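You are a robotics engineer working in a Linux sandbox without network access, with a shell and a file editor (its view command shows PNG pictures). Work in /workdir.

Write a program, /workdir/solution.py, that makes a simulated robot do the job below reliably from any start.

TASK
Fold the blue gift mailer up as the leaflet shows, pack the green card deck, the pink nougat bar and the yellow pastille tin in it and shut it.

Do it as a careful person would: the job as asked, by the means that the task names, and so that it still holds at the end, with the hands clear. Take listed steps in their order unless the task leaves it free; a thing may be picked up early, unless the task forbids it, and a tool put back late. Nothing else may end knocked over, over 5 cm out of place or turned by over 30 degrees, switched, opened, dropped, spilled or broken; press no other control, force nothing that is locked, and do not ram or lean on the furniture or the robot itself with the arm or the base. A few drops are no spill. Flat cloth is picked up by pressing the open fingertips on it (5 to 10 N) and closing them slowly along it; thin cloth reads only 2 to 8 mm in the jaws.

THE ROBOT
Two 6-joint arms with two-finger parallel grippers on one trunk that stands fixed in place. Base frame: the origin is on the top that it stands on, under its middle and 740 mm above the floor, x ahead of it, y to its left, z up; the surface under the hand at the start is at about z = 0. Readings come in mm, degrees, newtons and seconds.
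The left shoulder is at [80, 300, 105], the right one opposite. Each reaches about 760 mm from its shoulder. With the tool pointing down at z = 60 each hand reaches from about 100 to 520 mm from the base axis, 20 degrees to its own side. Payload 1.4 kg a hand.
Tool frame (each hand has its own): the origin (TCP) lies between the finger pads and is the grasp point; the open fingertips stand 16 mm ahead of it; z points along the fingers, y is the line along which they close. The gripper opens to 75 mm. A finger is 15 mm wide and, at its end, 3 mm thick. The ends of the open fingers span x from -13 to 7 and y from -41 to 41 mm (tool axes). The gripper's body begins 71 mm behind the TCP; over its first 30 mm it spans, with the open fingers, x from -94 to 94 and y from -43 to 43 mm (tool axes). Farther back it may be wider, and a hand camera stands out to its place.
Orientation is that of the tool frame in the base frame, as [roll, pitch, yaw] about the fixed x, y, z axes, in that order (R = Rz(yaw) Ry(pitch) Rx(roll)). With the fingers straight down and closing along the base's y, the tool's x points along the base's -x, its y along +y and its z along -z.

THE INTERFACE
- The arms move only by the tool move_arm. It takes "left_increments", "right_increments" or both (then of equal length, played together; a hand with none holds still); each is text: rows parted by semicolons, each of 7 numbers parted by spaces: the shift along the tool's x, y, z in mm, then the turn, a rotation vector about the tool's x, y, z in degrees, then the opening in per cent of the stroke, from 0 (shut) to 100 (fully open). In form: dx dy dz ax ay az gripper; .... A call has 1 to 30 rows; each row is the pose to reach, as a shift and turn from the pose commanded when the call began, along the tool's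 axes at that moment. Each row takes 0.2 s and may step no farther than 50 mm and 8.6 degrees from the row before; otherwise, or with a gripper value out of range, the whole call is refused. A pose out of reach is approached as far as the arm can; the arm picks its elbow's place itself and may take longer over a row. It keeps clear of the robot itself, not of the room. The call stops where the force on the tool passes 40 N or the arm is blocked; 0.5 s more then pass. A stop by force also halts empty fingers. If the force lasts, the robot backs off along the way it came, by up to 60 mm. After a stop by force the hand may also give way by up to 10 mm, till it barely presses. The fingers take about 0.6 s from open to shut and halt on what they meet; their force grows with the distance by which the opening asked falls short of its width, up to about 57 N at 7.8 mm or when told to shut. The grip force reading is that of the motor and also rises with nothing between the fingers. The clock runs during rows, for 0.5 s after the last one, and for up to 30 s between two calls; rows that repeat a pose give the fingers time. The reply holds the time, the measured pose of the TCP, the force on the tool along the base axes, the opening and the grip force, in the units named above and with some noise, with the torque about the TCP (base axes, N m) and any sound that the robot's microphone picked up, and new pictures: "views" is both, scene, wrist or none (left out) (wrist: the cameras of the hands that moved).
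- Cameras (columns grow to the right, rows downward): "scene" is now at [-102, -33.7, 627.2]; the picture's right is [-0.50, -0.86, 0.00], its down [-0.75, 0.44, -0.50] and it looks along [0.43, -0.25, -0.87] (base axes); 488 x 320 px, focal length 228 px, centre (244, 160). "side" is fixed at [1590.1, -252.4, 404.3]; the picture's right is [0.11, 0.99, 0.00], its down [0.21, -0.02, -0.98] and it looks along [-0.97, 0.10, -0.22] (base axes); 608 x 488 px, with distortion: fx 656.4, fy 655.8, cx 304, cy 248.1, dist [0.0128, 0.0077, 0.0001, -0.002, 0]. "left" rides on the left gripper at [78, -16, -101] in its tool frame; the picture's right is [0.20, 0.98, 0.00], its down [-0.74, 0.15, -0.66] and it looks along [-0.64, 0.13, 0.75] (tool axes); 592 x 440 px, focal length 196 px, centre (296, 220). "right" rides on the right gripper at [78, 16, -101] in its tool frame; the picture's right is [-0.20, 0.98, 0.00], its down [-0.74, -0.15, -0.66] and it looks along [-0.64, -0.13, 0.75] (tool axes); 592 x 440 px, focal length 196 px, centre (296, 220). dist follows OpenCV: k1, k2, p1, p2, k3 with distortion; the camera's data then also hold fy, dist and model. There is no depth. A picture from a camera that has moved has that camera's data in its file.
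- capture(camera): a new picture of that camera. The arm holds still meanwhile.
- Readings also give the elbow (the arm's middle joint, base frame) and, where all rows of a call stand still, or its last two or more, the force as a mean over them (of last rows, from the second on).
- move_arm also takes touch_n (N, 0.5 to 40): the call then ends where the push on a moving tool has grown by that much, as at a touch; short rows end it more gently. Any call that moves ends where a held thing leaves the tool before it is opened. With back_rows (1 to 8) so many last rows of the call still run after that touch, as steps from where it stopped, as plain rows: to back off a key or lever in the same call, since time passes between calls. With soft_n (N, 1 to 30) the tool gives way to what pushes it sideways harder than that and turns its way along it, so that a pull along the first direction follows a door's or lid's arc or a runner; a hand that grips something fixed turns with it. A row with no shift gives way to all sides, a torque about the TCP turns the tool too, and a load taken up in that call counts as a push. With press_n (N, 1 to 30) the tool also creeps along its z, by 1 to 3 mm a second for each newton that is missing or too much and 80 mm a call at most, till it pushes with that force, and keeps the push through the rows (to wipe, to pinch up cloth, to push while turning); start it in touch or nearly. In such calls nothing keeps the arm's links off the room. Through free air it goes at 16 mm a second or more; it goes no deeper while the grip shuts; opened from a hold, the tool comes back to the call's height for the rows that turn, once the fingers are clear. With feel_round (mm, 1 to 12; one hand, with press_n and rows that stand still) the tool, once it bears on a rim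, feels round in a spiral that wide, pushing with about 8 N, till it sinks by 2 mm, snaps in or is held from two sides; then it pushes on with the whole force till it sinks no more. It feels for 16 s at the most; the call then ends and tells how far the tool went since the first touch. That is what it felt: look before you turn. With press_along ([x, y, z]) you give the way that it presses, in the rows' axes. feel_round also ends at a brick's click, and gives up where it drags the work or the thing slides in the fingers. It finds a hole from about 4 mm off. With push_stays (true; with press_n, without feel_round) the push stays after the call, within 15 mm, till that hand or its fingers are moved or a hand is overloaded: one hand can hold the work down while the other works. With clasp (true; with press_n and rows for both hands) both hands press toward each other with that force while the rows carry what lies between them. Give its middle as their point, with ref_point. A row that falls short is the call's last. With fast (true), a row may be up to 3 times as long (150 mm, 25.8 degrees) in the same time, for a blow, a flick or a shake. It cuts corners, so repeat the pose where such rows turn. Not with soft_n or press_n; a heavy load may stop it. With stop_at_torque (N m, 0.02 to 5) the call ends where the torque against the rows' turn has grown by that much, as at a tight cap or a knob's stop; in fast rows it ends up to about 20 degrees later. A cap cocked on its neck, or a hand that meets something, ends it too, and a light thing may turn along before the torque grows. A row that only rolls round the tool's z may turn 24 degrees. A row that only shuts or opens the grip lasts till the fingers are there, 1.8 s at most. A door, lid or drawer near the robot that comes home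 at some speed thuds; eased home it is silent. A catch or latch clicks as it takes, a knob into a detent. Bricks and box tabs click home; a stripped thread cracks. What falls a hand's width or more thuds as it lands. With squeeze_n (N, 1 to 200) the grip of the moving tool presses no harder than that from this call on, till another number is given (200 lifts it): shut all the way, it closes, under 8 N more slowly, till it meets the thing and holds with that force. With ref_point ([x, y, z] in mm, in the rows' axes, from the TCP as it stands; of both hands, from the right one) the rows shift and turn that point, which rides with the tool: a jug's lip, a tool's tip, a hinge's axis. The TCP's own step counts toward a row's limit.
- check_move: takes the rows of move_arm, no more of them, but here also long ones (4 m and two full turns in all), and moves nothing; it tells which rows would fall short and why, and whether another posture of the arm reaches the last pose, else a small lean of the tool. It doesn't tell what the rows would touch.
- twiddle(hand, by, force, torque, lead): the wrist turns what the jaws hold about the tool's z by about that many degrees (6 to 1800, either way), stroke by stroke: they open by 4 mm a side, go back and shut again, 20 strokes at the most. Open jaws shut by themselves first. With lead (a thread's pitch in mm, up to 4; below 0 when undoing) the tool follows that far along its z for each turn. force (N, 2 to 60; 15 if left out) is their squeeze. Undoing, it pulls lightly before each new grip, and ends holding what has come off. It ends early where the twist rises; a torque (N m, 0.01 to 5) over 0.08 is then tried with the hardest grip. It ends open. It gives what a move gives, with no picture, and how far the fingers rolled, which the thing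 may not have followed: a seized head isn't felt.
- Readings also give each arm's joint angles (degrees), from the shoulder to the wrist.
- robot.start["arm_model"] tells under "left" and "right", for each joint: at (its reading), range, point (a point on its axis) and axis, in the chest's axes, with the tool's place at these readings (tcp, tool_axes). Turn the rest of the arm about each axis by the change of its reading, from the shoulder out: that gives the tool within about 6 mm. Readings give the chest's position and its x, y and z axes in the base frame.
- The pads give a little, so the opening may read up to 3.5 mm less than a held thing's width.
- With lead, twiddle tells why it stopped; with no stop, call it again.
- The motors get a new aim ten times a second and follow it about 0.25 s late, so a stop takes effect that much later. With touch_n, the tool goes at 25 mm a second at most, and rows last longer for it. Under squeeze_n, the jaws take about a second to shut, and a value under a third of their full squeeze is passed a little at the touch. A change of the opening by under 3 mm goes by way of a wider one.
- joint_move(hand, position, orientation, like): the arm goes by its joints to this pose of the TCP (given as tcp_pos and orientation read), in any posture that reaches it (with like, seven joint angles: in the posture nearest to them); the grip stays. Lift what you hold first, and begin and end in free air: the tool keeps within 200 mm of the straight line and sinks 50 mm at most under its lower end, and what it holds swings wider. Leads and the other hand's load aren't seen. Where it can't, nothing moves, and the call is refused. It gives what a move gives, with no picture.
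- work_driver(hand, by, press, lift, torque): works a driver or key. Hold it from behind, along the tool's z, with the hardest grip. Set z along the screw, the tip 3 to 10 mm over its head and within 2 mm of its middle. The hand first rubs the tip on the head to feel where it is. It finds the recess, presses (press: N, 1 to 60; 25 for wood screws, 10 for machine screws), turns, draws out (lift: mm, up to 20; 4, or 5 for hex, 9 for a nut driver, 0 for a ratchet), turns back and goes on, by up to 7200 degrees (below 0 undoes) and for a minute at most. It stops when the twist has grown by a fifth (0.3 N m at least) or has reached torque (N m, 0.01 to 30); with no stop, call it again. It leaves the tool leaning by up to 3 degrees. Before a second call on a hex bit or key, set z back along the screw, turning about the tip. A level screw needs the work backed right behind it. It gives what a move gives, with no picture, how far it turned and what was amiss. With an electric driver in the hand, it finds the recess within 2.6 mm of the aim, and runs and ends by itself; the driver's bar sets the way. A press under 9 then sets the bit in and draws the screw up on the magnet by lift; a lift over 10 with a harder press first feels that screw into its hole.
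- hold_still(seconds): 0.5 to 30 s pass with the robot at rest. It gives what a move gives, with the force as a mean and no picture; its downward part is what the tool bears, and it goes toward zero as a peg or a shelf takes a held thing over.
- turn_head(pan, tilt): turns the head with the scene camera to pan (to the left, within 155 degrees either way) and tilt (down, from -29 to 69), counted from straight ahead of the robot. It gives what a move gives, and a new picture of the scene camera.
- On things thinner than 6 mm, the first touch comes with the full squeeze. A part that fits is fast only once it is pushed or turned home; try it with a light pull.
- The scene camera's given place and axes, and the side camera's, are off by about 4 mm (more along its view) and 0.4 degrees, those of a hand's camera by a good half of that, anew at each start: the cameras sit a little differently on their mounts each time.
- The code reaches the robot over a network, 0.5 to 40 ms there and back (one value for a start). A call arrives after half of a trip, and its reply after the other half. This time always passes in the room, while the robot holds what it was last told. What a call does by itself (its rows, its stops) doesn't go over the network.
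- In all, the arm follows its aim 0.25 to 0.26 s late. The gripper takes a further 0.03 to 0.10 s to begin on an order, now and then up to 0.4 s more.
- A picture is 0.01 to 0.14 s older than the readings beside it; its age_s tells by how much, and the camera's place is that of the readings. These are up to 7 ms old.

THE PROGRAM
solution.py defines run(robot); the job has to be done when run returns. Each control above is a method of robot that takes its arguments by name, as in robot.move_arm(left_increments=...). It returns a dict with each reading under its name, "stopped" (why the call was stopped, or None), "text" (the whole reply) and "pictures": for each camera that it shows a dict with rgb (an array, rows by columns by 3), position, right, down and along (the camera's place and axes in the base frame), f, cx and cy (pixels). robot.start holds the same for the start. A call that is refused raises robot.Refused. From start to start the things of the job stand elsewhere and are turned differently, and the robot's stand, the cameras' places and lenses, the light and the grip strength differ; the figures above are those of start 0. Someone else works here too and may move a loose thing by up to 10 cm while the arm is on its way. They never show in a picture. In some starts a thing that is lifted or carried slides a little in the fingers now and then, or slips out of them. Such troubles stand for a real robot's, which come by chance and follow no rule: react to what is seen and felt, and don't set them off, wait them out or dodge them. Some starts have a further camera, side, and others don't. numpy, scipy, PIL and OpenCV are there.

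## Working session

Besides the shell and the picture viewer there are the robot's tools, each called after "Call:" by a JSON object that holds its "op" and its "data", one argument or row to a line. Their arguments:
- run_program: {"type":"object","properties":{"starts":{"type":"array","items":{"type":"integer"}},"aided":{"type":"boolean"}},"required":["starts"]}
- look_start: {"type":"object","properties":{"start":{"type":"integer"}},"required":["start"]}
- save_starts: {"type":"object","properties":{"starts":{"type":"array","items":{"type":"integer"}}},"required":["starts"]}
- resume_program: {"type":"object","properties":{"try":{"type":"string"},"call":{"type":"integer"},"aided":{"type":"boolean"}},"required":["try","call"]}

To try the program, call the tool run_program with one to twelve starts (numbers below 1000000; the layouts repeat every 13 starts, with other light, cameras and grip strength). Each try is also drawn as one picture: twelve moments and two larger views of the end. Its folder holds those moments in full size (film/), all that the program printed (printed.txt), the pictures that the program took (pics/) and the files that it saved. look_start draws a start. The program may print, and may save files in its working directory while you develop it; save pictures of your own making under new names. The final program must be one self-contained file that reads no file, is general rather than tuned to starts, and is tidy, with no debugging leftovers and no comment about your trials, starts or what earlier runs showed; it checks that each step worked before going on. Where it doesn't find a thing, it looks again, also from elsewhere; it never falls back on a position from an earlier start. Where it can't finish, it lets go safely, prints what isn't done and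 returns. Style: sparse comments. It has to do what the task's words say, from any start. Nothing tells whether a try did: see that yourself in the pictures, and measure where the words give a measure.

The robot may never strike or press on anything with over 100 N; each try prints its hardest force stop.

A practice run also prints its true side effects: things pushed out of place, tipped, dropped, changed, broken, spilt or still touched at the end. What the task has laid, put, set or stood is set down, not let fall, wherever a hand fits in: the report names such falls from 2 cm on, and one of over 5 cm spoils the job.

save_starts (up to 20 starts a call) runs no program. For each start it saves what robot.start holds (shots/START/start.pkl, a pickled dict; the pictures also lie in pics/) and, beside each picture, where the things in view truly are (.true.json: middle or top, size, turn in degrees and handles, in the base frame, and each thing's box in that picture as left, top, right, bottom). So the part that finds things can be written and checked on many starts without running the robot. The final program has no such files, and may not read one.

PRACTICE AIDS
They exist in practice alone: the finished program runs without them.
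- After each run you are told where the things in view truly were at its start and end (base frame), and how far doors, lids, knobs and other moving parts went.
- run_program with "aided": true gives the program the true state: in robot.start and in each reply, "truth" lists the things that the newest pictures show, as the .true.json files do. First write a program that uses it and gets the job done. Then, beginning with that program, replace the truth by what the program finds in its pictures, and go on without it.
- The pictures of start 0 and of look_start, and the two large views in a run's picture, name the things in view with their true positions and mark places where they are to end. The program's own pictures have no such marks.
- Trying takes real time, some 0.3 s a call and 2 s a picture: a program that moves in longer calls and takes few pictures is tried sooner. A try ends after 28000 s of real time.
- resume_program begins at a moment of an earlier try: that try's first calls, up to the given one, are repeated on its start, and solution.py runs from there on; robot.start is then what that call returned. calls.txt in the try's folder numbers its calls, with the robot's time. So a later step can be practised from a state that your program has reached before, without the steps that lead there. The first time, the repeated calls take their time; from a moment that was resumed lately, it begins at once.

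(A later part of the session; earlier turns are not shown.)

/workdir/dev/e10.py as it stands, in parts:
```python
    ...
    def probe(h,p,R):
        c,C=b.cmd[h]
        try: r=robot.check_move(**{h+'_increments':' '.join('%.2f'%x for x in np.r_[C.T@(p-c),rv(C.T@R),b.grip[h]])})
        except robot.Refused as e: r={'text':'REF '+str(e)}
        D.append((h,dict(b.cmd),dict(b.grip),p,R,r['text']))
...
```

```bash
cd /workdir; cat mk rs film; cat dev/trace.py dev/e10.py dev/ex.py dev/vt.py
```

```text
#!/usr/bin/env python
"""mk [final | first last [rundir]] [x=extra.py] [moves=1]"""
import sys,glob,pickle
a=[x for x in sys.argv[1:] if '=' not in x]; kw=dict(x.split('=') for x in sys.argv[1:] if '=' in x)
s=''.join(open(f).read() for f in sorted(glob.glob('/workdir/src/*.py')))
if a!=['final']:
    s+=(open(kw['x']).read() if 'x' in kw else '')+open('/workdir/dev/trace.py').read()+f"DEV.update(first={a[0]},last={a[1]},moves={kw.get('moves',0)})\n"
    if a[2:]: b=open(f'/workdir/runs/{a[2]}/state{a[0]}.pkl','rb').read(); s+=f"DEV['state']={b!r}\n"; print('resume at call',pickle.loads(b)['n'])
open('/workdir/solution.py','w').write(s)
#!/usr/bin/env python
"""replica run: rs seed [first [last]] [k=v sim options] ; film via ./film"""
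import sys,os,glob,pickle
os.environ['OMP_NUM_THREADS']=os.environ['OPENBLAS_NUM_THREADS']='1'
sys.path.insert(0,'/workdir/dev'); import sim
sim.cv2.setNumThreads(1)
a=[x for x in sys.argv[1:] if '=' not in x]; kw={k:eval(v) for k,v in(x.split('=') for x in sys.argv[1:] if '=' in x)}
seed=int(a[0]); first=int(a[1]) if a[1:] else 0; last=int(a[2]) if a[2:] else 99; d=f'/workdir/tmp/s{seed}'; os.makedirs(d,exist_ok=True)
G={}
for f in sorted(glob.glob('/workdir/src/*.py'))+([kw.pop('x')] if 'x' in kw else [])+['/workdir/dev/trace.py']: exec(compile(open(f).read(),f,'exec'),G)
G['DEV'].update(dir=d,first=first,last=last,moves=kw.pop('moves',0))
if first:
    s=sim.Sim.__new__(sim.Sim); s.__dict__=pickle.load(open(f'{d}/sim{first}.pkl','rb')); s.__dict__.update(kw); s.start=s.reply(); G['DEV']['state']=open(f'{d}/state{first}.pkl','rb').read()
else:
    for f in glob.glob(d+'/*'): os.remove(f)
    s=sim.Sim(seed,**kw)
s.film=[s.d.time,.2]; s.frames=[]; G['run'](s); pickle.dump(s.__dict__,open(d+'/end.pkl','wb'))
#!/usr/bin/env python
"""film seed t0 t1 n [ex,ey,ez (box frame eye)] [ax,ay,az] [f]"""
import sys,pickle; sys.path.insert(0,'/workdir/dev'); from sim import *
a=sys.argv; s=Sim.__new__(Sim); s.__dict__=pickle.load(open(f'/workdir/tmp/s{a[1]}/end.pkl','rb')); ims=[]; B=None
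for t in np.linspace(float(a[2]),float(a[3]),int(a[4])):
    tt,q=min(s.frames,key=lambda f:abs(f[0]-t)); s.d.qpos[:]=q; mujoco.mj_kinematics(s.m,s.d)
    if B is None: B=s.body('base'); B=planar(*B[:2,3],-90)
    im=s.view(apply(B,eval(a[5]) if a[5:] else (200,-420,330)),apply(B,eval(a[6]) if a[6:] else (0,0,60)),float(a[7]) if a[7:] else 330,340,260).copy(); cv2.putText(im,'%.1f'%tt,(4,14),0,.5,(255,255,0)); ims.append(im)
while len(ims)%4: ims.append(im*0)
cv2.imwrite('/workdir/tmp/a.png',np.vstack([np.hstack(ims[i:i+4]) for i in range(0,len(ims),4)])[...,::-1])


# ================= development tracing (not part of the final program)
import pickle, time, traceback, os, functools
np.set_printoptions(precision=1, suppress=True, linewidth=220)
DEV = dict(out=None, truth={}, n=0, log=[], depth=0, ims=[], dir='.', first=0, last=99, state=None)
def say(*a): print(' ' * DEV['depth'] + ' '.join(map(str, a)), file=DEV['out'], flush=True)
def short(n): return ''.join(w[0] for w in n.split()) if ' ' in n else n[0].upper()
TRUE_NAMES = {'front wall': 'front', 'back wall': 'back', 'tuck flap': 'tuck', 'lid tuck': 'tuck'}
for _s in HANDS: TRUE_NAMES.update({f'{_s} outer wall': f'{_s} outer', f'{_s} wall top': f'{_s} top', f'{_s} inner wall': f'{_s} inner', f'front {_s} ear': f'{_s} front ear', f'back {_s} ear': f'{_s} back ear', f'{_s} lid wing': f'{_s} wing', f'lid {_s} wing': f'{_s} wing'})
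def true_line(rig):
    T, B = DEV['truth'], rig.belief; b = T.get('base'); o = []
    if b and 'centre' in b: o.append('box %s err %s z%.0f t%s' % (B.mean[PLACE], np.r_[B.mean[PLACE][:2] - b['centre'][:2], wrap(B.mean[PLACE][2] - b['yaw'])], b['centre'][2], b.get('tilt')))
    if (type(rig.robot).__name__ == 'Sim'): o[-1:] = ['box %s t%s' % (B.mean[PLACE], b['tilt'])] + ['%s%s' % (h[0], (inv(B.box) @ rig.pose(h) - inv(planar(*b['centre'][:2], b['yaw'])) @ rig.robot.body(h + 'tip'))[:3, 3]) for h in HANDS if rig.asked[h][0] > 0]
    for c in CREASES:
        t = T.get(c, {}).get('now', np.nan)
        if abs(t) > 2 or abs(B.angles[c]) > 2: o.append('%s %.0f/%.0f' % (short(c), B.angles[c], t))
    return ' '.join(o)
_call, _fit = Rig.call, Belief.fit
def call(self, control, **k):
    v = _call(self, control, **k); r = self.reply; DEV['n'] += 1; DEV['rig'] = self
    for t in r.get('truth') or []:
        n = t['name'].replace('blue gift mailer', '').strip() or 'base'; DEV['truth'][TRUE_NAMES.get(n, n)] = t
    odd = {a: b for a, b in r.items() if 'reach' in a or a == 'sound' or a == 'stopped' and b}
    if odd: say('!!', DEV['n'], odd)
    if control == 'move_arm' and DEV.get('moves'):
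        say('m', DEV['n'], 't%.0f' % r['clock'], *['%s d%s F%s o%.1f' % (h[0], (self.pose(h) - self.goal(h))[:3, 3], self.force(h), self.width(h)) for h in HANDS if h + '_increments' in k or DEV['moves'] > 1])
    if not (type(self.robot).__name__ == 'Sim'): DEV['log'].append(dict(r, n=DEV['n'], mean=self.belief.mean.copy(), cov=self.belief.cov.astype(np.float32) if v else None, asked=dict(self.asked), pictures={a.name: r['pictures'][a.name] for a in v}))
    return v
def fit(self, views):
    m = _fit(self, views); say('fit', DEV['n'], ''.join(v.name[0] for v in views), '%.2f' % m, true_line(DEV['rig']))
    for v in views:
        im = v.rgb[..., ::-1].astype(np.uint8).copy(); im[cv2.morphologyEx(v.hidden, cv2.MORPH_GRADIENT, np.ones((2, 2))) > 0] = (0, 255, 255); px, n, *_ = self.contour(v)
        if len(px):
            for p, f in zip(px, self.edge_offsets(v, px, n, np.full(len(px), 2.5))[1]): cv2.circle(im, tuple(np.round(p).astype(int)), 1, (0, 255, 0) if f else (0, 0, 255), -1)
        cv2.imwrite('%s/ov_%03d_%s.jpg' % (DEV['dir'], DEV['n'], v.name[0]), im if v.name == 'scene' else im[::-1, ::-1])
    return m
Rig.call, Belief.fit = call, fit
def brief(a):
    if isinstance(a, np.ndarray) and a.shape == (4, 4): return str(np.r_[a[:3, 3], heading(a[:, 0])].round())
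    if isinstance(a, list) and len(a) > 5: return '..'
    if isinstance(a, (list, tuple)): return '(' + ','.join(map(brief, a[:3])) + ')'
    return '%.1f' % a if isinstance(a, float) else str(a)[:30]
def traced(f):
    @functools.wraps(f)
    def g(rig, *a, **k):
        say('>', f.__name__, *map(brief, a), 'call', DEV['n'], 't%.0f' % rig.reply['clock']); DEV['depth'] += 1
        try: r = f(rig, *a, **k)
        finally: DEV['depth'] -= 1
        if r is not None: say('<', f.__name__, brief(r))
        if (type(rig.robot).__name__ == 'Sim'):
            h = {k: round(v) for k, v in rig.robot.hits.items() if v > 1}; rig.robot.hits.clear()
            if h: say('  hits', h)
        return r
    return g
for _n, _f in list(globals().items()):
    if type(_f).__name__ == 'function' and _f.__code__.co_varnames[:1] == ('rig',) and _n not in ('true_line', 'check', 'holds', 'inside_table', 'fixture_gap', 'note_items', 'slide_way', 'clear_area', 'locate_blank', 'best_stroke', 'set_aside') and 'ease' not in _n: globals()[_n] = traced(_f)
def run(robot):
    DEV['out'] = DEV['out'] or open(DEV['dir'] + '/out.txt', 'w'); rig = DEV['rig'] = Rig(robot)
    if DEV['state']:
        s = pickle.loads(DEV['state']); DEV['n'] = s.pop('n'); rig.belief.__dict__.update(s.pop('belief')); rig.__dict__.update(s)
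    try:
        for i, (name, stage) in enumerate(STAGES):
            if not DEV['first'] <= i <= DEV['last']: continue
            t = time.process_time(); say('==', i, name); stage(rig)
            say('== done', i, 'call', DEV['n'], 't%.0f' % rig.reply['clock'], 'cpu%.0f' % (time.process_time() - t))
            s = {k: v for k, v in rig.__dict__.items() if k not in ('robot', 'reply')}; s.update(belief=rig.belief.__dict__, n=DEV['n']); pickle.dump(s, open(f"{DEV['dir']}/state{i + 1}.pkl", 'wb'))
            if (type(robot).__name__ == 'Sim'): pickle.dump(robot.__dict__, open(f"{DEV['dir']}/sim{i + 1}.pkl", 'wb'))
        say('ALL DONE')
    except Exception as e: say('FAILED', [f'{f.name}:{f.lineno}' for f in traceback.extract_tb(e.__traceback__) if f.name != 'g'], repr(e)); print('failed')
    finally:
        say('end', true_line(rig), {k.split()[-1]: (t.get('centre'), t.get('yaw'), t.get('tilt')) for k, t in DEV['truth'].items() if k in ITEMS}, [brief(p) for p, _ in rig.fixtures], 't%.1f' % rig.reply['clock'], {k: round(v) for k, v in vars(robot).get('hits', {}).items() if v > 1})
        if DEV['log']: pickle.dump(DEV['log'], open('log.pkl', 'wb'))
def run(robot):
    import time
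    b=Bot(robot); rng=np.random.default_rng(int(robot.start['pictures']['scene']['f']*10)); D=[]
    def probe(h,p,R):
        c,C=b.cmd[h]
        try: r=robot.check_move(**{h+'_increments':' '.join('%.2f'%x for x in np.r_[C.T@(p-c),rv(C.T@R),b.grip[h]])})
        except robot.Refused as e: r={'text':'REF '+str(e)}
        D.append((h,dict(b.cmd),dict(b.grip),p,R,r['text']))
    try:
        b.took(robot.turn_head(pan=0,tilt=62),'head')
        b.jump('right',*fk('right',[0,-25,115,70,90,0])); b.jump('left',*fk('left',[0,-25,115,70,90,0])); b.snap('scene')
        t=time.time()
        for q0 in([50,-20,130,50,90,0],[50,-20,130,50,90,90],[50,-20,130,50,90,-90]):
            b.jump('right',*fk('right',q0)); n=0
            while n<25:
                p=np.array([rng.uniform(-20,200),rng.uniform(-330,30),rng.uniform(40,220)]); R=vr(rng.normal(0,25,3))@b.cmd['right'][1]
                if ik('right',p,R)[1]>2: probe('right',p,R); n+=1
        b.jump('right',*fk('right',[0,-25,115,70,90,0]))
        for q0 in([60,-5,115,40,90,0],[60,-5,110,60,90,rng.choice([-90,90])]):
            b.jump('left',*fk('left',q0)); b.jump('right',*fk('right',[35,-20,125,50,90,0])); n=0; b.snap('scene'); b.snap('left'); b.snap('right')
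            while n<35:
                p=b.cmd['left'][0]+rng.normal(0,70,3)+[0,20,30]; R=vr(rng.normal(0,20,3))@b.cmd['right'][1]@rz(rng.uniform(-90,90))
                if ik('right',p,R)[1]>2 and p[2]>20: probe('right',p,R); n+=1
        say('secs',time.time()-t)
    finally: b.save(); pickle.dump(D,open('probe.pkl','wb'))
exec(open('/workdir/dev/vt.py').read())
class Fake: start={**{h+'_joint angles':np.insert(REST,2,0) for h in HANDS},**{h+'_opening':0 for h in HANDS}}
def mkrig(leaf=None):
    r=Rig(Fake)
    r.belief.hand=lambda h,q,e=None: links(h,q)[4]; r.belief.aim=solve
    if leaf: r.fixtures.append((planar(*leaf)@shift(y=-96)@LEAFLET_FACE@shift(z=-60),LEAFLET_HALF+60*Z))
    return r
import pickle,sys,time,glob,json
for f in sorted(glob.glob('/workdir/src/*.py')): exec(compile(open(f).read(),f,'exec'))
np.set_printoptions(precision=1,suppress=True,linewidth=220)
def views(r): return [View(n,p,{h:np.delete(r[h+'_joint angles'],2) for h in HANDS},{h:r[h+'_opening'] for h in HANDS}) for n,p in r['pictures'].items() if n!='side']
def overlay(B,v,k=1):
    im=v.rgb[...,::-1].astype(np.uint8).copy(); im[cv2.morphologyEx(v.hidden,cv2.MORPH_GRADIENT,np.ones((2,2)))>0]=(0,255,255)
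    im=cv2.resize(im,None,fx=k,fy=k); px,n,*_=B.contour(v)
    if len(px):
        for p,f in zip(px,B.edge_offsets(v,px,n,np.full(len(px),2.5))[1]): cv2.circle(im,tuple(np.round((p+.5)*k-.5).astype(int)),1,(0,255,0) if f else (0,0,255),-1)
    return im if v.name=='scene' else im[::-1,::-1].copy()
def mont(ims,cols,out='/workdir/tmp/a.png',k=1):
    H=max(i.shape[0] for i in ims);W=max(i.shape[1] for i in ims); ims=[cv2.copyMakeBorder(i,0,H-i.shape[0],0,W-i.shape[1],0) for i in ims]
    while len(ims)%cols: ims.append(ims[0]*0)
    cv2.imwrite(out,cv2.resize(np.vstack([np.hstack(ims[i:i+cols]) for i in range(0,len(ims),cols)]),None,fx=k,fy=k,interpolation=cv2.INTER_AREA))
```

```bash
cd /workdir && cat dev/sim.py
```

```text
"""Local stand-in for the robot API: my own rough MuJoCo model, for catching geometry and logic errors."""
import sys,json,glob,pickle,time,mujoco
exec(open('/workdir/src/a_geom.py').read())
from scipy.spatial import ConvexHull
np.set_printoptions(precision=1,suppress=True,linewidth=200)
fmt=lambda v:' '.join('%.6g'%x for x in np.ravel(v))
def faces(V):
    H=ConvexHull(V); out=[]
    for e in np.unique(H.equations.round(4),axis=0):
        P=V[abs(V@e[:3]+e[3])<.15]; c=P.mean(0); a=P[0]-c; b=np.cross(e[:3],a)
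        if len(P)>2: out.append((P[np.argsort(np.arctan2((P-c)@b,(P-c)@a))],e[:3]))
    return out
TABLE={1:(540,-520),2:(535,-570),3:(535,-590),4:(490,-440),6:(545,-600),9:(540,-580),10:(535,-490),11:(535,-400)}
EDGE={0:(420,-50),5:(440,-42),7:(430,-47),8:(440,-42),12:(400,-47)}
def layout(k):
    T={}
    for f in glob.glob(f'/workdir/shots/{k}/pics/*.true.json'):
        for t in json.load(open(f))['things']:
            if 'size' in t and 'centre' in t: T[t['name']]=[*t['centre'][:2],t['yaw']]
    if k in TABLE: x,y=TABLE[k]; T['table']=[x-310,y+530,90]
    else: x,a=EDGE[k]; T['table']=[*apply(planar(x,0,a),[60,-310,0])[:2],a]; T['mailer leaflet']=[*apply(planar(30,-165,a),[-210,-96,0])[:2],a+180]
    return T
class Sim:
    Refused=type('Refused',(Exception,),{})
    def __init__(s,seed,err=1.,mu=1.2,mut=.5,soft=.07,keep=.57,jit=0):
        s.rng=r=np.random.default_rng(seed); s.L=L=layout(seed%13); st=pickle.load(open(f'/workdir/shots/{seed%13}/start.pkl','rb')); s.G=[]; meshes=[]; s.soft=soft; s.keep=keep
        for n in list(ITEMS)+['blue gift mailer']: L[n]=L[n]+jit*r.uniform(-1,1,3)*([12,12,180] if n in ITEMS else [6,6,2])
        def geom(body,V,col,kind,name,mass=.05,mu=mut,edge=None):
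            i=len(s.G); s.G.append((body,faces(V),col,edge,name)); meshes.append(f'<mesh name="m{i}" vertex="{fmt(V/1000)}"/>')
            ct,ca={'L':(1,2|4|8),'R':(2,1|4|8),'card':(4,15),'room':(8,7),'none':(0,0)}[kind]
            return f'<geom name="{name}#{i}" type="mesh" mesh="m{i}" mass="{mass}" contype="{ct}" conaffinity="{ca}" friction="{mu} .003 .0001" condim="{4 if mu>1 else 3}"/>'
        W=geom('world',apply(planar(*L['table']),cuboid((-530,530),(-310,310),(-30,0))),(165,163,156),'none','tablev')
        W+=f'<geom name="table#" type="box" size=".53 .31 .015" pos="{fmt([L["table"][0]/1000,L["table"][1]/1000,-.015])}" euler="0 0 {np.radians(L["table"][2])}" contype="8" conaffinity="7" friction="{mut}"/>'
        W+=geom('world',apply(planar(*L['mailer leaflet']),[(x,y,z) for x in(-210,210) for y,z in((-96,0),(96,0),(96,240),(78.4,249))]),(170,162,148),'room','leaflet')
        for x,y in itertools.product((-134,0,134),(48,138,222)): W+=geom('world',apply(planar(*L['mailer leaflet'])@shift(y=-96)@turn(55*X),cuboid((x-40,x+40),(y-28,y+28),(0,1))),(70,90,125),'none','ink')
        W+=geom('world',np.array([p+[18*cos(a),18*sin(a),4] for p in(MAST[0],np.array([-175,0,580])) for a in range(0,360,45)]),(95,103,125),'room','mast')
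        s.E={}; act=''
        for h in HANDS:
            g=SIGN[h]; k=h[0].upper(); s.E[h]=E=dict(dq=r.normal(0,[.6,.8,.8,1.8,1.5,1.5])*err,cam=shift(*r.normal(0,1.4,3)*err)@turn(r.normal(0,.15,3)*err))
            Z0=np.array([0,0,0,0,90,0.]); C=links(h,Z0); A=arm_shapes(h,Z0); loc=lambda i,j:apply(inv(C[j]),A[i])*[.85,.85,1]; dark=(62,62,62)
            H=hand_shapes(h,0); fing=''
            for j,d in enumerate((1,-1)):
                fing+=f'<body name="{h}f{j}" gravcomp="1"><joint name="{h}f{j}" type="slide" axis="0 {d} 0" range="-.001 .0385" damping="60" armature="1"/>'+geom(f'{h}f{j}',H[2*j][:12],dark,k,k+'fin',.02,mu)+geom(f'{h}f{j}',H[2*j][8:],dark,k,k+'fin',.02,mu)+geom(f'{h}f{j}',H[2*j+1],dark,k,k+'heel',.02,mu)+'</body>'
            hand=f'<body name="{h}tip" gravcomp="1" pos="{fmt(WRIST_TO_TIP/1000)}">'+''.join(geom(h+'tip',V,dark,k,k+n,m,mu) for V,n,m in zip(H[4:],('hous','cyl','cam','stalk'),(.25,.4,.05,.01)))+fing+'</body>'
            spec=[(shoulder(h)+r.normal(0,[8,4,4])*err,g*Z,''),([20,0,0],Y,geom(h+'1',loc(0,0),(225,220,215),k,k+'upper',1)),([0,0,UPPER],Y,geom(h+'2',loc(1,1),dark,k,k+'elbow',.4)+geom(h+'2',loc(2,1),(225,220,215),k,k+'fore',.6)),(FORE,Y,geom(h+'3',loc(3,2),dark,k,k+'j5',.4)),([0,0,WRIST],g*X,''),([0,0,0],g*Z,hand)]
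            W+=geom('world',A[4],dark,'none','foot')
            for i,(p,a,ge) in enumerate(spec):
                W+=f'<body name="{h}{i}" gravcomp="1" pos="{fmt(np.array(p)/1000)}" euler="{fmt(r.normal(0,.002,3)*err)}"><joint name="{h}{i}" axis="{fmt(a)}" armature=".03" frictionloss="{[.5,.5,.5,.08,.04,.04][i]}"/>'+(ge or '<inertial pos="0 0 0" mass=".1" diaginertia="1e-4 1e-4 1e-4"/>')
                kp=[300,400,440,60,18,15][i]; act+=f'<position joint="{h}{i}" kp="{kp}" kv="{kp*.08}"/>'
            W+='</body>'*6; act+=f'<position joint="{h}f0" kp="29000" forcerange="-114 114"/>'
        def panel(n):
            V=PANELS[n][3]; area=cv2.contourArea(V[:,:2].astype(np.float32))
            x=geom(n,np.vstack([V-[0,0,1.5],V+[0,0,1.5]]),(52,92,145),'card',n,area*4.5e-7,edge=(140,125,105))
            if 'inner' in n:
                for y in(-29,29): x+=geom(n,cuboid(np.array([243,246])*SIGN[n.split()[0]],(y-10,y+10),(0,3)),(230,230,230),'none','tab',1e-6)
            for c in CREASES:
                if PANELS[c][0]==n: x+=f'<body name="{c}"><joint name="{c}" pos="{fmt(PANELS[c][1]/1000)}" axis="{fmt(PANELS[c][2])}" range="-1.6 2.46" damping=".004" armature="4e-5"/>'+panel(c)+'</body>'
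            return x
        free=lambda n,p,g:f'<body name="{n}" pos="{p[0]/1000} {p[1]/1000} 0" euler="0 0 {np.radians(p[2])}"><freejoint name="{n}"/>{g}</body>'
        W+=free('base',L['blue gift mailer'],panel('base'))
        for (n,z),col,m in zip(ITEMS.items(),((25,100,60),(215,135,155),(215,175,50)),(.09,.07,.05)):
            W+=free(n,L[n],geom(n,cuboid((-.5,.5),(-.5,.5),(0,1))*z,col,'card',n.split()[-1],m)+geom(n,cuboid((-.4,.4),(-.3,.3),(.9,1.02))*z,(225,222,210),'none','label',1e-5))
        ex=''.join(f'<exclude body1="{h} outer" body2="{h} inner"/>' for h in HANDS); eq=''.join(f'<joint joint1="{h}f0" joint2="{h}f1" solref=".004 1"/>' for h in HANDS)
        s.m=m=mujoco.MjModel.from_xml_string(f'<mujoco><compiler angle="radian" boundinertia="1e-9"/><option timestep=".002" integrator="implicitfast" cone="elliptic" impratio="10" noslip_iterations="2"><flag multiccd="enable"/></option><default><geom solref=".005 1" solimp=".98 .999 .0005"/></default><asset>{"".join(meshes)}</asset><worldbody>{W}</worldbody><contact>{ex}</contact><equality>{eq}</equality><actuator>{act}</actuator></mujoco>')
        s.d=d=mujoco.MjData(m); s.names=[m.geom(i).name.split('#')[0] for i in range(m.ngeom)]
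        s.qi={h:[m.joint(f'{h}{i}').qposadr[0] for i in range(6)] for h in HANDS}; s.cj=[m.joint(c).id for c in CREASES]; s.cq=m.jnt_qposadr[s.cj]; s.cd=m.jnt_dofadr[s.cj]
        s.wid=np.array([np.ptp(PANELS[c][3]@abs(PANELS[c][2])) for c in CREASES])/100; s.rest=np.zeros(16); s.peak=np.zeros(16); s.lock={h:False for h in HANDS}
        s.cmd={};s.q={};s.g={};s.qf={};s.gf={}
        for h in HANDS:
            T=shift(*st[h+'_tcp_pos']); T[:3,:3]=Rotation.from_euler('xyz',st[h+'_orientation'],degrees=True).as_matrix(); s.cmd[h]=T; s.q[h]=solve(h,T@inv(TIP_TO_TCP))[0]; s.qf[h]=s.q[h].copy(); s.g[h]=s.gf[h]=75.
            d.qpos[s.qi[h]]=s.rad(h,s.q[h]); d.joint(h+'f0').qpos=d.joint(h+'f1').qpos=.0375
        s.head=list(st['head pan, tilt']); s.f=st['pictures']['scene']['f']; s.herr=shift(*r.normal(0,[2,2,4])*err)@turn(r.normal(0,.25,3)*err)
        s.F={h:np.zeros(3) for h in HANDS}; s.hits={}; s.sound=[]; s.calls=0; s.npic=0; s.frames=[]; s.film=None; s.worst=0
        mujoco.mj_forward(m,d); s.run(.3); s.start=s.reply(['scene','left','right'])
    def rad(s,h,q): return np.radians(q-[0,0,0,0,90,0]+s.E[h]['dq'])
    def readq(s,h): return np.degrees(s.d.qpos[s.qi[h]])+[0,0,0,0,90,0]-s.E[h]['dq']
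    def body(s,n):
        b=s.d.body(n); T=shift(*b.xpos*1000); T[:3,:3]=b.xmat.reshape(3,3); return T
    def angles(s): return dict(zip(CREASES,np.degrees(s.d.qpos[s.cq])))
    def tick(s):
        m,d=s.m,s.d; th=d.qpos[s.cq]; s.peak=np.maximum(s.peak,abs(th)); y=.1
        k=np.where(s.peak<y,.5,np.maximum(s.soft,.5*y/np.maximum(y,y+(s.peak-y)*.6)))
        lo=np.sign(th)*np.maximum(abs(th)-y,0)*.49; s.rest=np.where(th>0,np.maximum(s.rest,lo-(s.rest<0)*.5),np.minimum(s.rest,lo+(s.rest>0)*.5))
        s.rest+=np.where((s.peak>y)&(s.keep*th>s.rest),s.keep*th-s.rest,0)*.02/4
        m.jnt_stiffness[s.cj]=k*s.wid; m.qpos_spring[s.cq]=s.rest; m.dof_frictionloss[s.cd]=.002*s.wid
        for h in HANDS:
            b=d.body(h+' inner'); Ti=s.body(h+' inner'); B=s.body('base'); p=apply(inv(B)@Ti,[SIGN[h]*243.5,0,1.5])
            if not s.lock[h] and abs(abs(p[0])-86.4)<2.5 and p[2]<6.5: s.lock[h]=True; s.sound.append('a click')
            if s.lock[h]:
                for c in('outer','top','inner'): i=CREASES.index(f'{h} {c}'); m.jnt_stiffness[s.cj[i]]=3; m.qpos_spring[s.cq[i]]=np.pi/2
        for i,h in enumerate(HANDS):
            s.qf[h]+=(s.q[h]-s.qf[h])*.2; s.gf[h]+=np.clip(s.g[h]-s.gf[h],-2.5,2.5)
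            d.ctrl[7*i:7*i+6]=s.rad(h,s.qf[h]); d.ctrl[7*i+6]=(s.gf[h]-(6 if s.gf[h]<.1 else 0))/2000
        mujoco.mj_step(m,d,10)
        f=np.zeros(6); F={'L':np.zeros(3),'R':np.zeros(3)}; tot={}
        for i,(a,b) in enumerate(d.contact.geom):
            a,b=s.names[a],s.names[b]
            if a[0] in 'LR' or b[0] in 'LR' or 'leaflet' in(a,b) or 'mast' in(a,b):
                mujoco.mj_contactForce(m,d,i,f); w=d.contact.frame[i].reshape(3,3).T@f[:3]; key='-'.join(sorted((a,b))); tot[key]=tot.get(key,0)+w*(1 if a<b else -1)
                if a[0] in F: F[a[0]]-=w
                if b[0] in F: F[b[0]]+=w
        for k,w in tot.items(): s.hits[k]=max(s.hits.get(k,0),norm(w))
        for h in HANDS: s.F[h]+=(F[h[0].upper()]-s.F[h])*.4
        if s.film and d.time>=s.film[0]: s.film[0]+=s.film[1]; s.frames.append((d.time,d.qpos.copy()))
    def run(s,t,to=None,limit=None):
        a={h:s.q[h].copy() for h in to or {}}; n=max(1,round(t/.02))
        for i in range(n):
            for h in a: s.q[h]=a[h]+(to[h]-a[h])*(i+1)/n
            s.tick()
            for h in limit or {}:
                if norm(s.F[h])>40 or norm(s.F[h]-limit[h][0])>limit[h][1]: s.worst=max(s.worst,norm(s.F[h])); return h
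    def camera(s,c):
        if c=='scene':
            pan,tilt=s.head; T=shift(-160,0,660)@turn(pan*Z)@shift(67,0,-33)@turn(tilt*Y); T[:3,:3]=T[:3,:3]@np.array([-Y,-Z,X]).T; return T,T@s.herr,s.f,488,320
        g=SIGN[c]; M=shift(77,16*g,-117); M[:3,:3]=Rotation.from_matrix(np.array([[-.2*g,.98,0],[-.74,-.15*g,-.66],[-.64,-.13*g,.75]]).T).as_matrix()
        return links(c,s.readq(c))[4]@M,s.body(c+'tip')@M@s.E[c]['cam'],195.9,592,440
    def draw(s,T,f,w,h,skip='',k=2):
        f,w,h=f*k,w*k,h*k; im=np.full((h,w,3),(130,95,60),np.uint8); zb=np.zeros((h,w),np.float32); V=inv(T); light=V[:3,:3]@np.array([.3,.4,.87])
        U=((np.arange(w)-w/2+.5)/f).astype(np.float32); Vv=((np.arange(h)-h/2+.5)/f).astype(np.float32)
        for body,F,col,edge,name in s.G:
            if name in skip: continue
            M=V@s.body(body); R,t=M[:3,:3],M[:3,3]
            for P,n0 in F:
                n=R@n0; dd=n@(R@P[0]+t)
                if dd>-1e-3: continue
                P=P@R.T+t; z=P[:,2]-8
                if z.max()<0: continue
                if z.min()<0:
                    o=[]
                    for i in range(len(P)):
                        if z[i-1]*z[i]<0: o.append(P[i-1]+(P[i]-P[i-1])*z[i-1]/(z[i-1]-z[i]))
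                        if z[i]>=0: o.append(P[i])
                    P=np.array(o)
                u=P[:,:2]/P[:,2:]*f+[w/2-.5,h/2-.5]; x0,y0=np.maximum(np.ceil(u.min(0)),0).astype(int); x1,y1=np.minimum(u.max(0)+1,[w,h]).astype(int)
                if x1<=x0 or y1<=y0: continue
                a=u; b=np.roll(u,-1,0); ys=np.arange(y0,y1)[:,None]; tt=(ys-a[:,1])/(b[:,1]-a[:,1]+1e-9); xs=a[:,0]+tt*(b[:,0]-a[:,0]); ok=(tt>=0)&(tt<=1); xx=np.arange(x0,x1)
                mk=(xx>=np.where(ok,xs,1e9).min(1)[:,None])&(xx<=np.where(ok,xs,-1e9).max(1)[:,None])
                q=(n/dd).astype(np.float32); iz=q[0]*U[x0:x1]+(q[1]*Vv[y0:y1]+q[2])[:,None]; Zs=zb[y0:y1,x0:x1]; mk&=iz>Zs; Zs[mk]=iz[mk]
                im[y0:y1,x0:x1][mk]=np.array(edge if edge and abs(n0[2])<.5 else col)*(.72+.3*n@light)
        return cv2.resize(im,None,fx=1/k,fy=1/k,interpolation=cv2.INTER_AREA)
    def picture(s,c):
        T,Tt,f,w,h=s.camera(c); k=c[0].upper(); s.npic+=1
        im=cv2.GaussianBlur(s.draw(Tt,f,w,h,(k+'cam',k+'stalk')),(0,0),.5)+s.rng.normal(0,2,(h,w,3))
        return dict(rgb=im.clip(0,255).astype(np.uint8),position=T[:3,3],right=T[:3,0],down=T[:3,1],along=T[:3,2],f=f,cx=w/2,cy=h/2)
    def truth(s):
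        o=[dict(name='blue gift mailer '+c,now=a) for c,a in s.angles().items()]
        for n in['base',*ITEMS]:
            T=s.body(n); o.append(dict(name='blue gift mailer' if n=='base' else n,centre=apply(T,[0,0,1.5 if n=='base' else 8]).round(1).tolist(),yaw=round(float(heading(T[:,0])),1),tilt=round(np.degrees(np.arccos(min(1,T[2,2]))))))
        return o
    def reply(s,cams=(),stopped=None,**more):
        o=dict(stopped=stopped,clock=s.d.time,pictures={c:s.picture(c) for c in cams},truth=s.truth(),**more); s.calls+=1
        for h in HANDS:
            q=s.readq(h); T=links(h,q)[4]@TIP_TO_TCP
            o.update({h+'_tcp_pos':T[:3,3].round(1).tolist(),h+'_orientation':Rotation.from_matrix(T[:3,:3]).as_euler('xyz',degrees=True).round(1).tolist(),h+'_joint angles':np.insert(q,2,0).round(1).tolist(),
              h+'_contact_force':(s.F[h]+s.rng.normal(0,1.2,3)).round(1).tolist(),h+'_opening':max(0,round(float(s.d.joint(h+'f0').qpos[0]+s.d.joint(h+'f1').qpos[0])*1000,1))})
        if s.sound: o['sound']=', '.join(s.sound)
        o['text']=o.get('sound',''); s.sound=[]; return o
    def move_arm(s,views=None,touch_n=None,squeeze_n=None,press_n=None,**k):
        rows={h:np.array([r.split() for r in k.pop(h+'_increments').split(';')],float) for h in HANDS if h+'_increments' in k}; assert not k,k
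        n={len(r) for r in rows.values()}; assert len(n)==1 and max(n)<=30; n=max(n); c0=dict(s.cmd); more={}; stop=None; lim={h:(s.F[h].copy(),touch_n or 99) for h in rows}
        for h,r in rows.items():
            P=[np.eye(4)]+[shift(*x[:3])@turn(x[3:6]) for x in r]
            for a,b in zip(P,P[1:]):
                if norm((b-a)[:3,3])>50 or norm(turn_of(inv(a)@b))>8.6: raise s.Refused('row too long')
            if r[:,6].min()<0 or r[:,6].max()>100: raise s.Refused('grip')
            if squeeze_n: s.m.actuator_forcerange[7*HANDS.index(h)+6]=[-2*min(57,squeeze_n),114]
        for i in range(n):
            to={}; t=.2
            for h,r in rows.items():
                if press_n: c0[h]=shift(*s.cmd[h][:3,2]*.2*(press_n+2+s.F[h]@s.cmd[h][:3,2]))@c0[h]
                T=c0[h]@shift(*r[i,:3])@turn(r[i,3:6]); q,mg=solve(h,T@inv(TIP_TO_TCP))
                if mg<0 or body_gap(h,q)<-6: more[h+' hand out of reach, approached as far as the arm can']=f'row {i+1} q {q} gap {body_gap(h,q):.0f}'; continue
                dist=norm((T-s.cmd[h])[:3,3]); t=max(t,abs(q-s.q[h]).max()/100,dist/25 if touch_n else 0)
                if abs(T-s.cmd[h]).max()<1e-3: t=max(t,abs(r[i,6]*.75-s.g[h])/110)
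                s.cmd[h]=T; to[h]=q; s.g[h]=r[i,6]*.75
            stop=s.run(t,to,lim)
            if stop or more: break
        if stop:
            for h in rows: s.q[h]=s.readq(h); s.cmd[h]=links(h,s.q[h])[4]@TIP_TO_TCP
        s.run(.5)
        return s.reply({'both':['scene',*rows],'scene':['scene'],'wrist':list(rows)}.get(views,[]),stop and f'stopped in row {i+1} ({stop} hand): force',**more)
    def joint_move(s,hand,position,orientation,like=None):
        T=shift(*position); T[:3,:3]=Rotation.from_euler('xyz',orientation,degrees=True).as_matrix(); q,mg=solve(hand,T@inv(TIP_TO_TCP))
        if mg<0: raise s.Refused('no posture')
        s.cmd[hand]=T; s.run(.4+abs(q-s.q[hand]).max()/50,{hand:q}); s.run(.5); return s.reply()
    def capture(s,camera): return s.reply([camera])
    def hold_still(s,seconds): s.run(seconds); return s.reply()
    def turn_head(s,pan,tilt): s.head=[pan,tilt]; s.run(1); return s.reply(['scene'])
    def view(s,eye,at,f=420,w=400,h=300):
        z=np.array(at,float)-eye; z/=norm(z); x=np.cross(z,Z); x/=norm(x); T=shift(*eye); T[:3,:3]=np.array([x,np.cross(z,x),z]).T
        return s.draw(T,f,w,h,('mast','Lupper','Rupper','Lelbow','Relbow','Lfore','Rfore'),1)
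if __name__=='__main__':
    o=[]
    for k in(3,12):
        s=Sim(k); t=time.time(); s.run(5); print(time.time()-t); t=time.time(); s.picture('left'); print(time.time()-t,s.truth()[-4:],s.hits)
        st=pickle.load(open(f'/workdir/shots/{k}/start.pkl','rb')); print(st['pictures']['scene']['position'],s.start['pictures']['scene']['position'])
        o.append(np.hstack([s.start['pictures']['scene']['rgb'],st['pictures']['scene']['rgb'],cv2.resize(s.start['pictures']['right']['rgb'],(430,320))]))
    cv2.imwrite('/workdir/tmp/a.png',np.vstack(o)[...,::-1])
```

```bash
cd /workdir && ls runs/015_start3 runs/015_start3/film | head -60; tail -20 runs/015_start3/out.txt; tail -8 runs/015_start12/out.txt; python - <<'E'
import pickle
D=pickle.load(open('/workdir/runs/012_start4/probe.pkl','rb'))
seen=set()
for d in D:
    t=d[-1]; k=''.join(c for c in t if not c.isdigit())
    if k not in seen: seen.add(k); print(t)
E
```

```text
runs/015_start3:
calls.txt
film
film.png
log.pkl
out.txt
ov_004_s.jpg
ov_008_l.jpg
ov_010_l.jpg
ov_012_l.jpg
ov_016_r.jpg
ov_018_r.jpg
ov_020_r.jpg
pics
printed.txt
solution.py
state1.pkl

runs/015_start3/film:
00_0s.png
01_5s.png
02_9s.png
03_19s.png
04_33s.png
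05_42s.png
06_48s.png
07_56s.png
08_69s.png
09_78s.png
10_94s.png
11_94s.png
 > set_down left [ 420.  370.    4. -180.] 50 16 call 25 t56
  m 26 t58 l d[0.4 1.1 0.1] F[-1.4 -0.9 -1.6] o56.3
  m 27 t60 l d[0.4 1.5 2.4] F[3.3 0.  5.8] o56.3
  m 28 t62 l d[-0.9  0.2 -1.8] F[-0.6  0.  -1. ] o73.3
 < set_down True
 > pick yellow pastille tin (right) call 28 t62
  m 29 t64 l d[ 0.2 -0.7  0.5] F[1.4 0.4 0.5] o73.3
  m 30 t69 r d[-0.5  0.3 -0.6] F[0.4 0.5 0.8] o75.0
  m 32 t74 r d[ 0.9  0.1 -1.4] F[ 0.2 -0.1 -1.7] o49.3
 < pick (right,[   0.    0.    4. -180.])
 > set_down right [ 260. -250.    4. -180.] 50 16 call 32 t74
  m 33 t78 r d[-0.2  0.8 -0.2] F[-2.  -0.5 -0.9] o49.3
  m 34 t80 r d[0.  0.8 1. ] F[ 0.6 -0.6  0.9] o49.3
  m 35 t82 r d[ 0.1  0.2 -1.4] F[-1.2  0.1 -1.7] o66.2
 < set_down True
 m 36 t89 l d[-2.4  1.9  3.4] F[-2.7  1.1 -0.5] o0.0
 !! 37 {'right hand out of reach, approached as far as the arm can': "row 13 (row 13: the arm would meet the robot's body; short by 3.0 mm and 1.0 degrees)"}
 m 37 t94 r d[ 3.  -1.8  1.3] F[ 0.8 -0.2 -0.7] o0.0
FAILED ['run:1347', 'raise_front:1268', 'slide:1154', 'travel:837', 'go:764', 'move:760'] Trouble('a move ended early: out of reach')
end box [ 185.    54.6 -111.5] err [1.  2.6 0.5] z2 t0 {'deck': ([424.0, 366.0, 8.0], -1.0, 0), 'bar': ([229.0, -412.0, 8.0], 85.0, 0), 'tin': ([254.0, -251.0, 8.0], 0.0, 0)} ['[-62.   0. 293.   0.]', '[ 60. 300.  70.   0.]', '[  60. -300.   70.    0.]', '[ 472. -344.   90.  -94.]'] t94.3 {}
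  m 29 t57 l d[-1.6  0.2 -3.2] F[-0.2 -0.6 -1.1] o35.4
 < pick (left,[   0.    0.    4. -180.])
 > set_down left [ -40.  110.    4. -180.] 50 16 call 29 t57
  m 30 t62 l d[ 0.1  1.3 -0.4] F[-0.2  0.3 -0.1] o35.4
  !! 31 {'left hand out of reach, approached as far as the arm can': "row 1 (row 1: the arm would meet the robot's body; short by 5.0 mm and 0.0 degrees)"}
  m 31 t62 l d[ 0.1  0.3 35.7] F[-0.3  0.1  0.7] o35.4
FAILED ['run:1347', 'raise_front:1268', 'slide:1146', 'clear_area:1089', 'set_aside:1077', 'set_down:1033', 'go:764', 'move:760'] Trouble('a move ended early: out of reach')
end box [ 409.5 -212.3  111.4] err [ 2.5 -0.3  0.4] z2 t0 {'deck': ([445.0, -538.0, 8.0], -100.0, 0), 'bar': ([-38.0, 113.0, 41.0], 180.0, 0), 'tin': ([235.0, 76.0, 8.0], 101.0, 0)} ['[-62.   0. 293.   0.]', '[ 60. 300.  70.   0.]', '[  60. -300.   70.    0.]', '[-191. -130.   90.  139.]'] t62.4 {}
every row is in reach
right hand would fall short: row 1 (row 1: the arm would meet the robot's body; short by 74.0 mm and 26.0 degrees; no clear posture reaches the last pose from here; it does with the tool turned by [-16.0, 4.0, -25.0] degrees about the base axes)
right hand would fall short: row 1 (row 1: the arm would meet the robot's body; short by 79.0 mm and 28.0 degrees; no clear posture reaches the last pose from here; it does with the tool turned by [-7.0, 9.0, 10.0] degrees about the base axes)
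right hand would fall short: row 1 (row 1: the arm would meet the robot's body; short by 40.0 mm and 5.0 degrees; no clear posture reaches the last pose from here)
right hand would fall short: row 1 (row 1: the arm would meet the robot's body; short by 55.0 mm and 6.0 degrees; no clear posture reaches the last pose from here; it does with the tool turned by [-13.0, -8.0, 0.0] degrees about the base axes)
right hand would fall short: row 1 (row 1: the arm would meet the robot's body; short by 16.0 mm and 3.0 degrees; no clear posture reaches the last pose from here; it does with the tool turned by [-13.0, -7.0, -2.0] degrees about the base axes)
right hand would fall short: row 1 (row 1: the arm would meet the robot's body; short by 134.0 mm and 19.0 degrees; another posture of the arm reaches the last pose)
right hand would fall short: row 1 (row 1: the arm would meet the other arm; short by 140.0 mm and 49.0 degrees; no clear posture reaches the last pose from here)
right hand would fall short: row 1 (row 1: the arm would meet the other arm; short by 280.0 mm and 23.0 degrees; no clear posture reaches the last pose from here; it does with the tool turned by [11.0, -8.0, 5.0] degrees about the base axes)
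right hand would fall short: row 1 (row 1: the arm would meet the other arm; short by 123.0 mm and 36.0 degrees; no clear posture reaches the last pose from here; it does with the tool turned by [21.0, 21.0, 5.0] degrees about the base axes)
right hand would fall short: row 1 (row 1: the arm would meet the other arm; short by 18.0 mm and 6.0 degrees; no clear posture reaches the last pose from here; it does with the tool turned by [-3.0, 14.0, -5.0] degrees about the base axes)
right hand would fall short: row 1 (row 1: the arm would meet the other arm; short by 277.0 mm and 36.0 degrees; another posture of the arm reaches the last pose)
right hand would fall short: row 1 (row 1: the arm would meet the other arm; short by 54.0 mm and 13.0 degrees; no clear posture reaches the last pose from here; it does with the tool turned by [14.0, 2.0, -4.0] degrees about the base axes)
right hand would fall short: row 1 (row 1: the arm would meet the other arm; short by 134.0 mm and 16.0 degrees; no clear posture reaches the last pose from here; it does with the tool turned by [7.0, -29.0, -3.0] degrees about the base axes)
right hand would fall short: row 1 (row 1: the arm would meet the other arm; short by 209.0 mm and 44.0 degrees; no clear posture reaches the last pose from here; it does with the tool turned by [-3.0, -14.0, -3.0] degrees about the base axes)
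```

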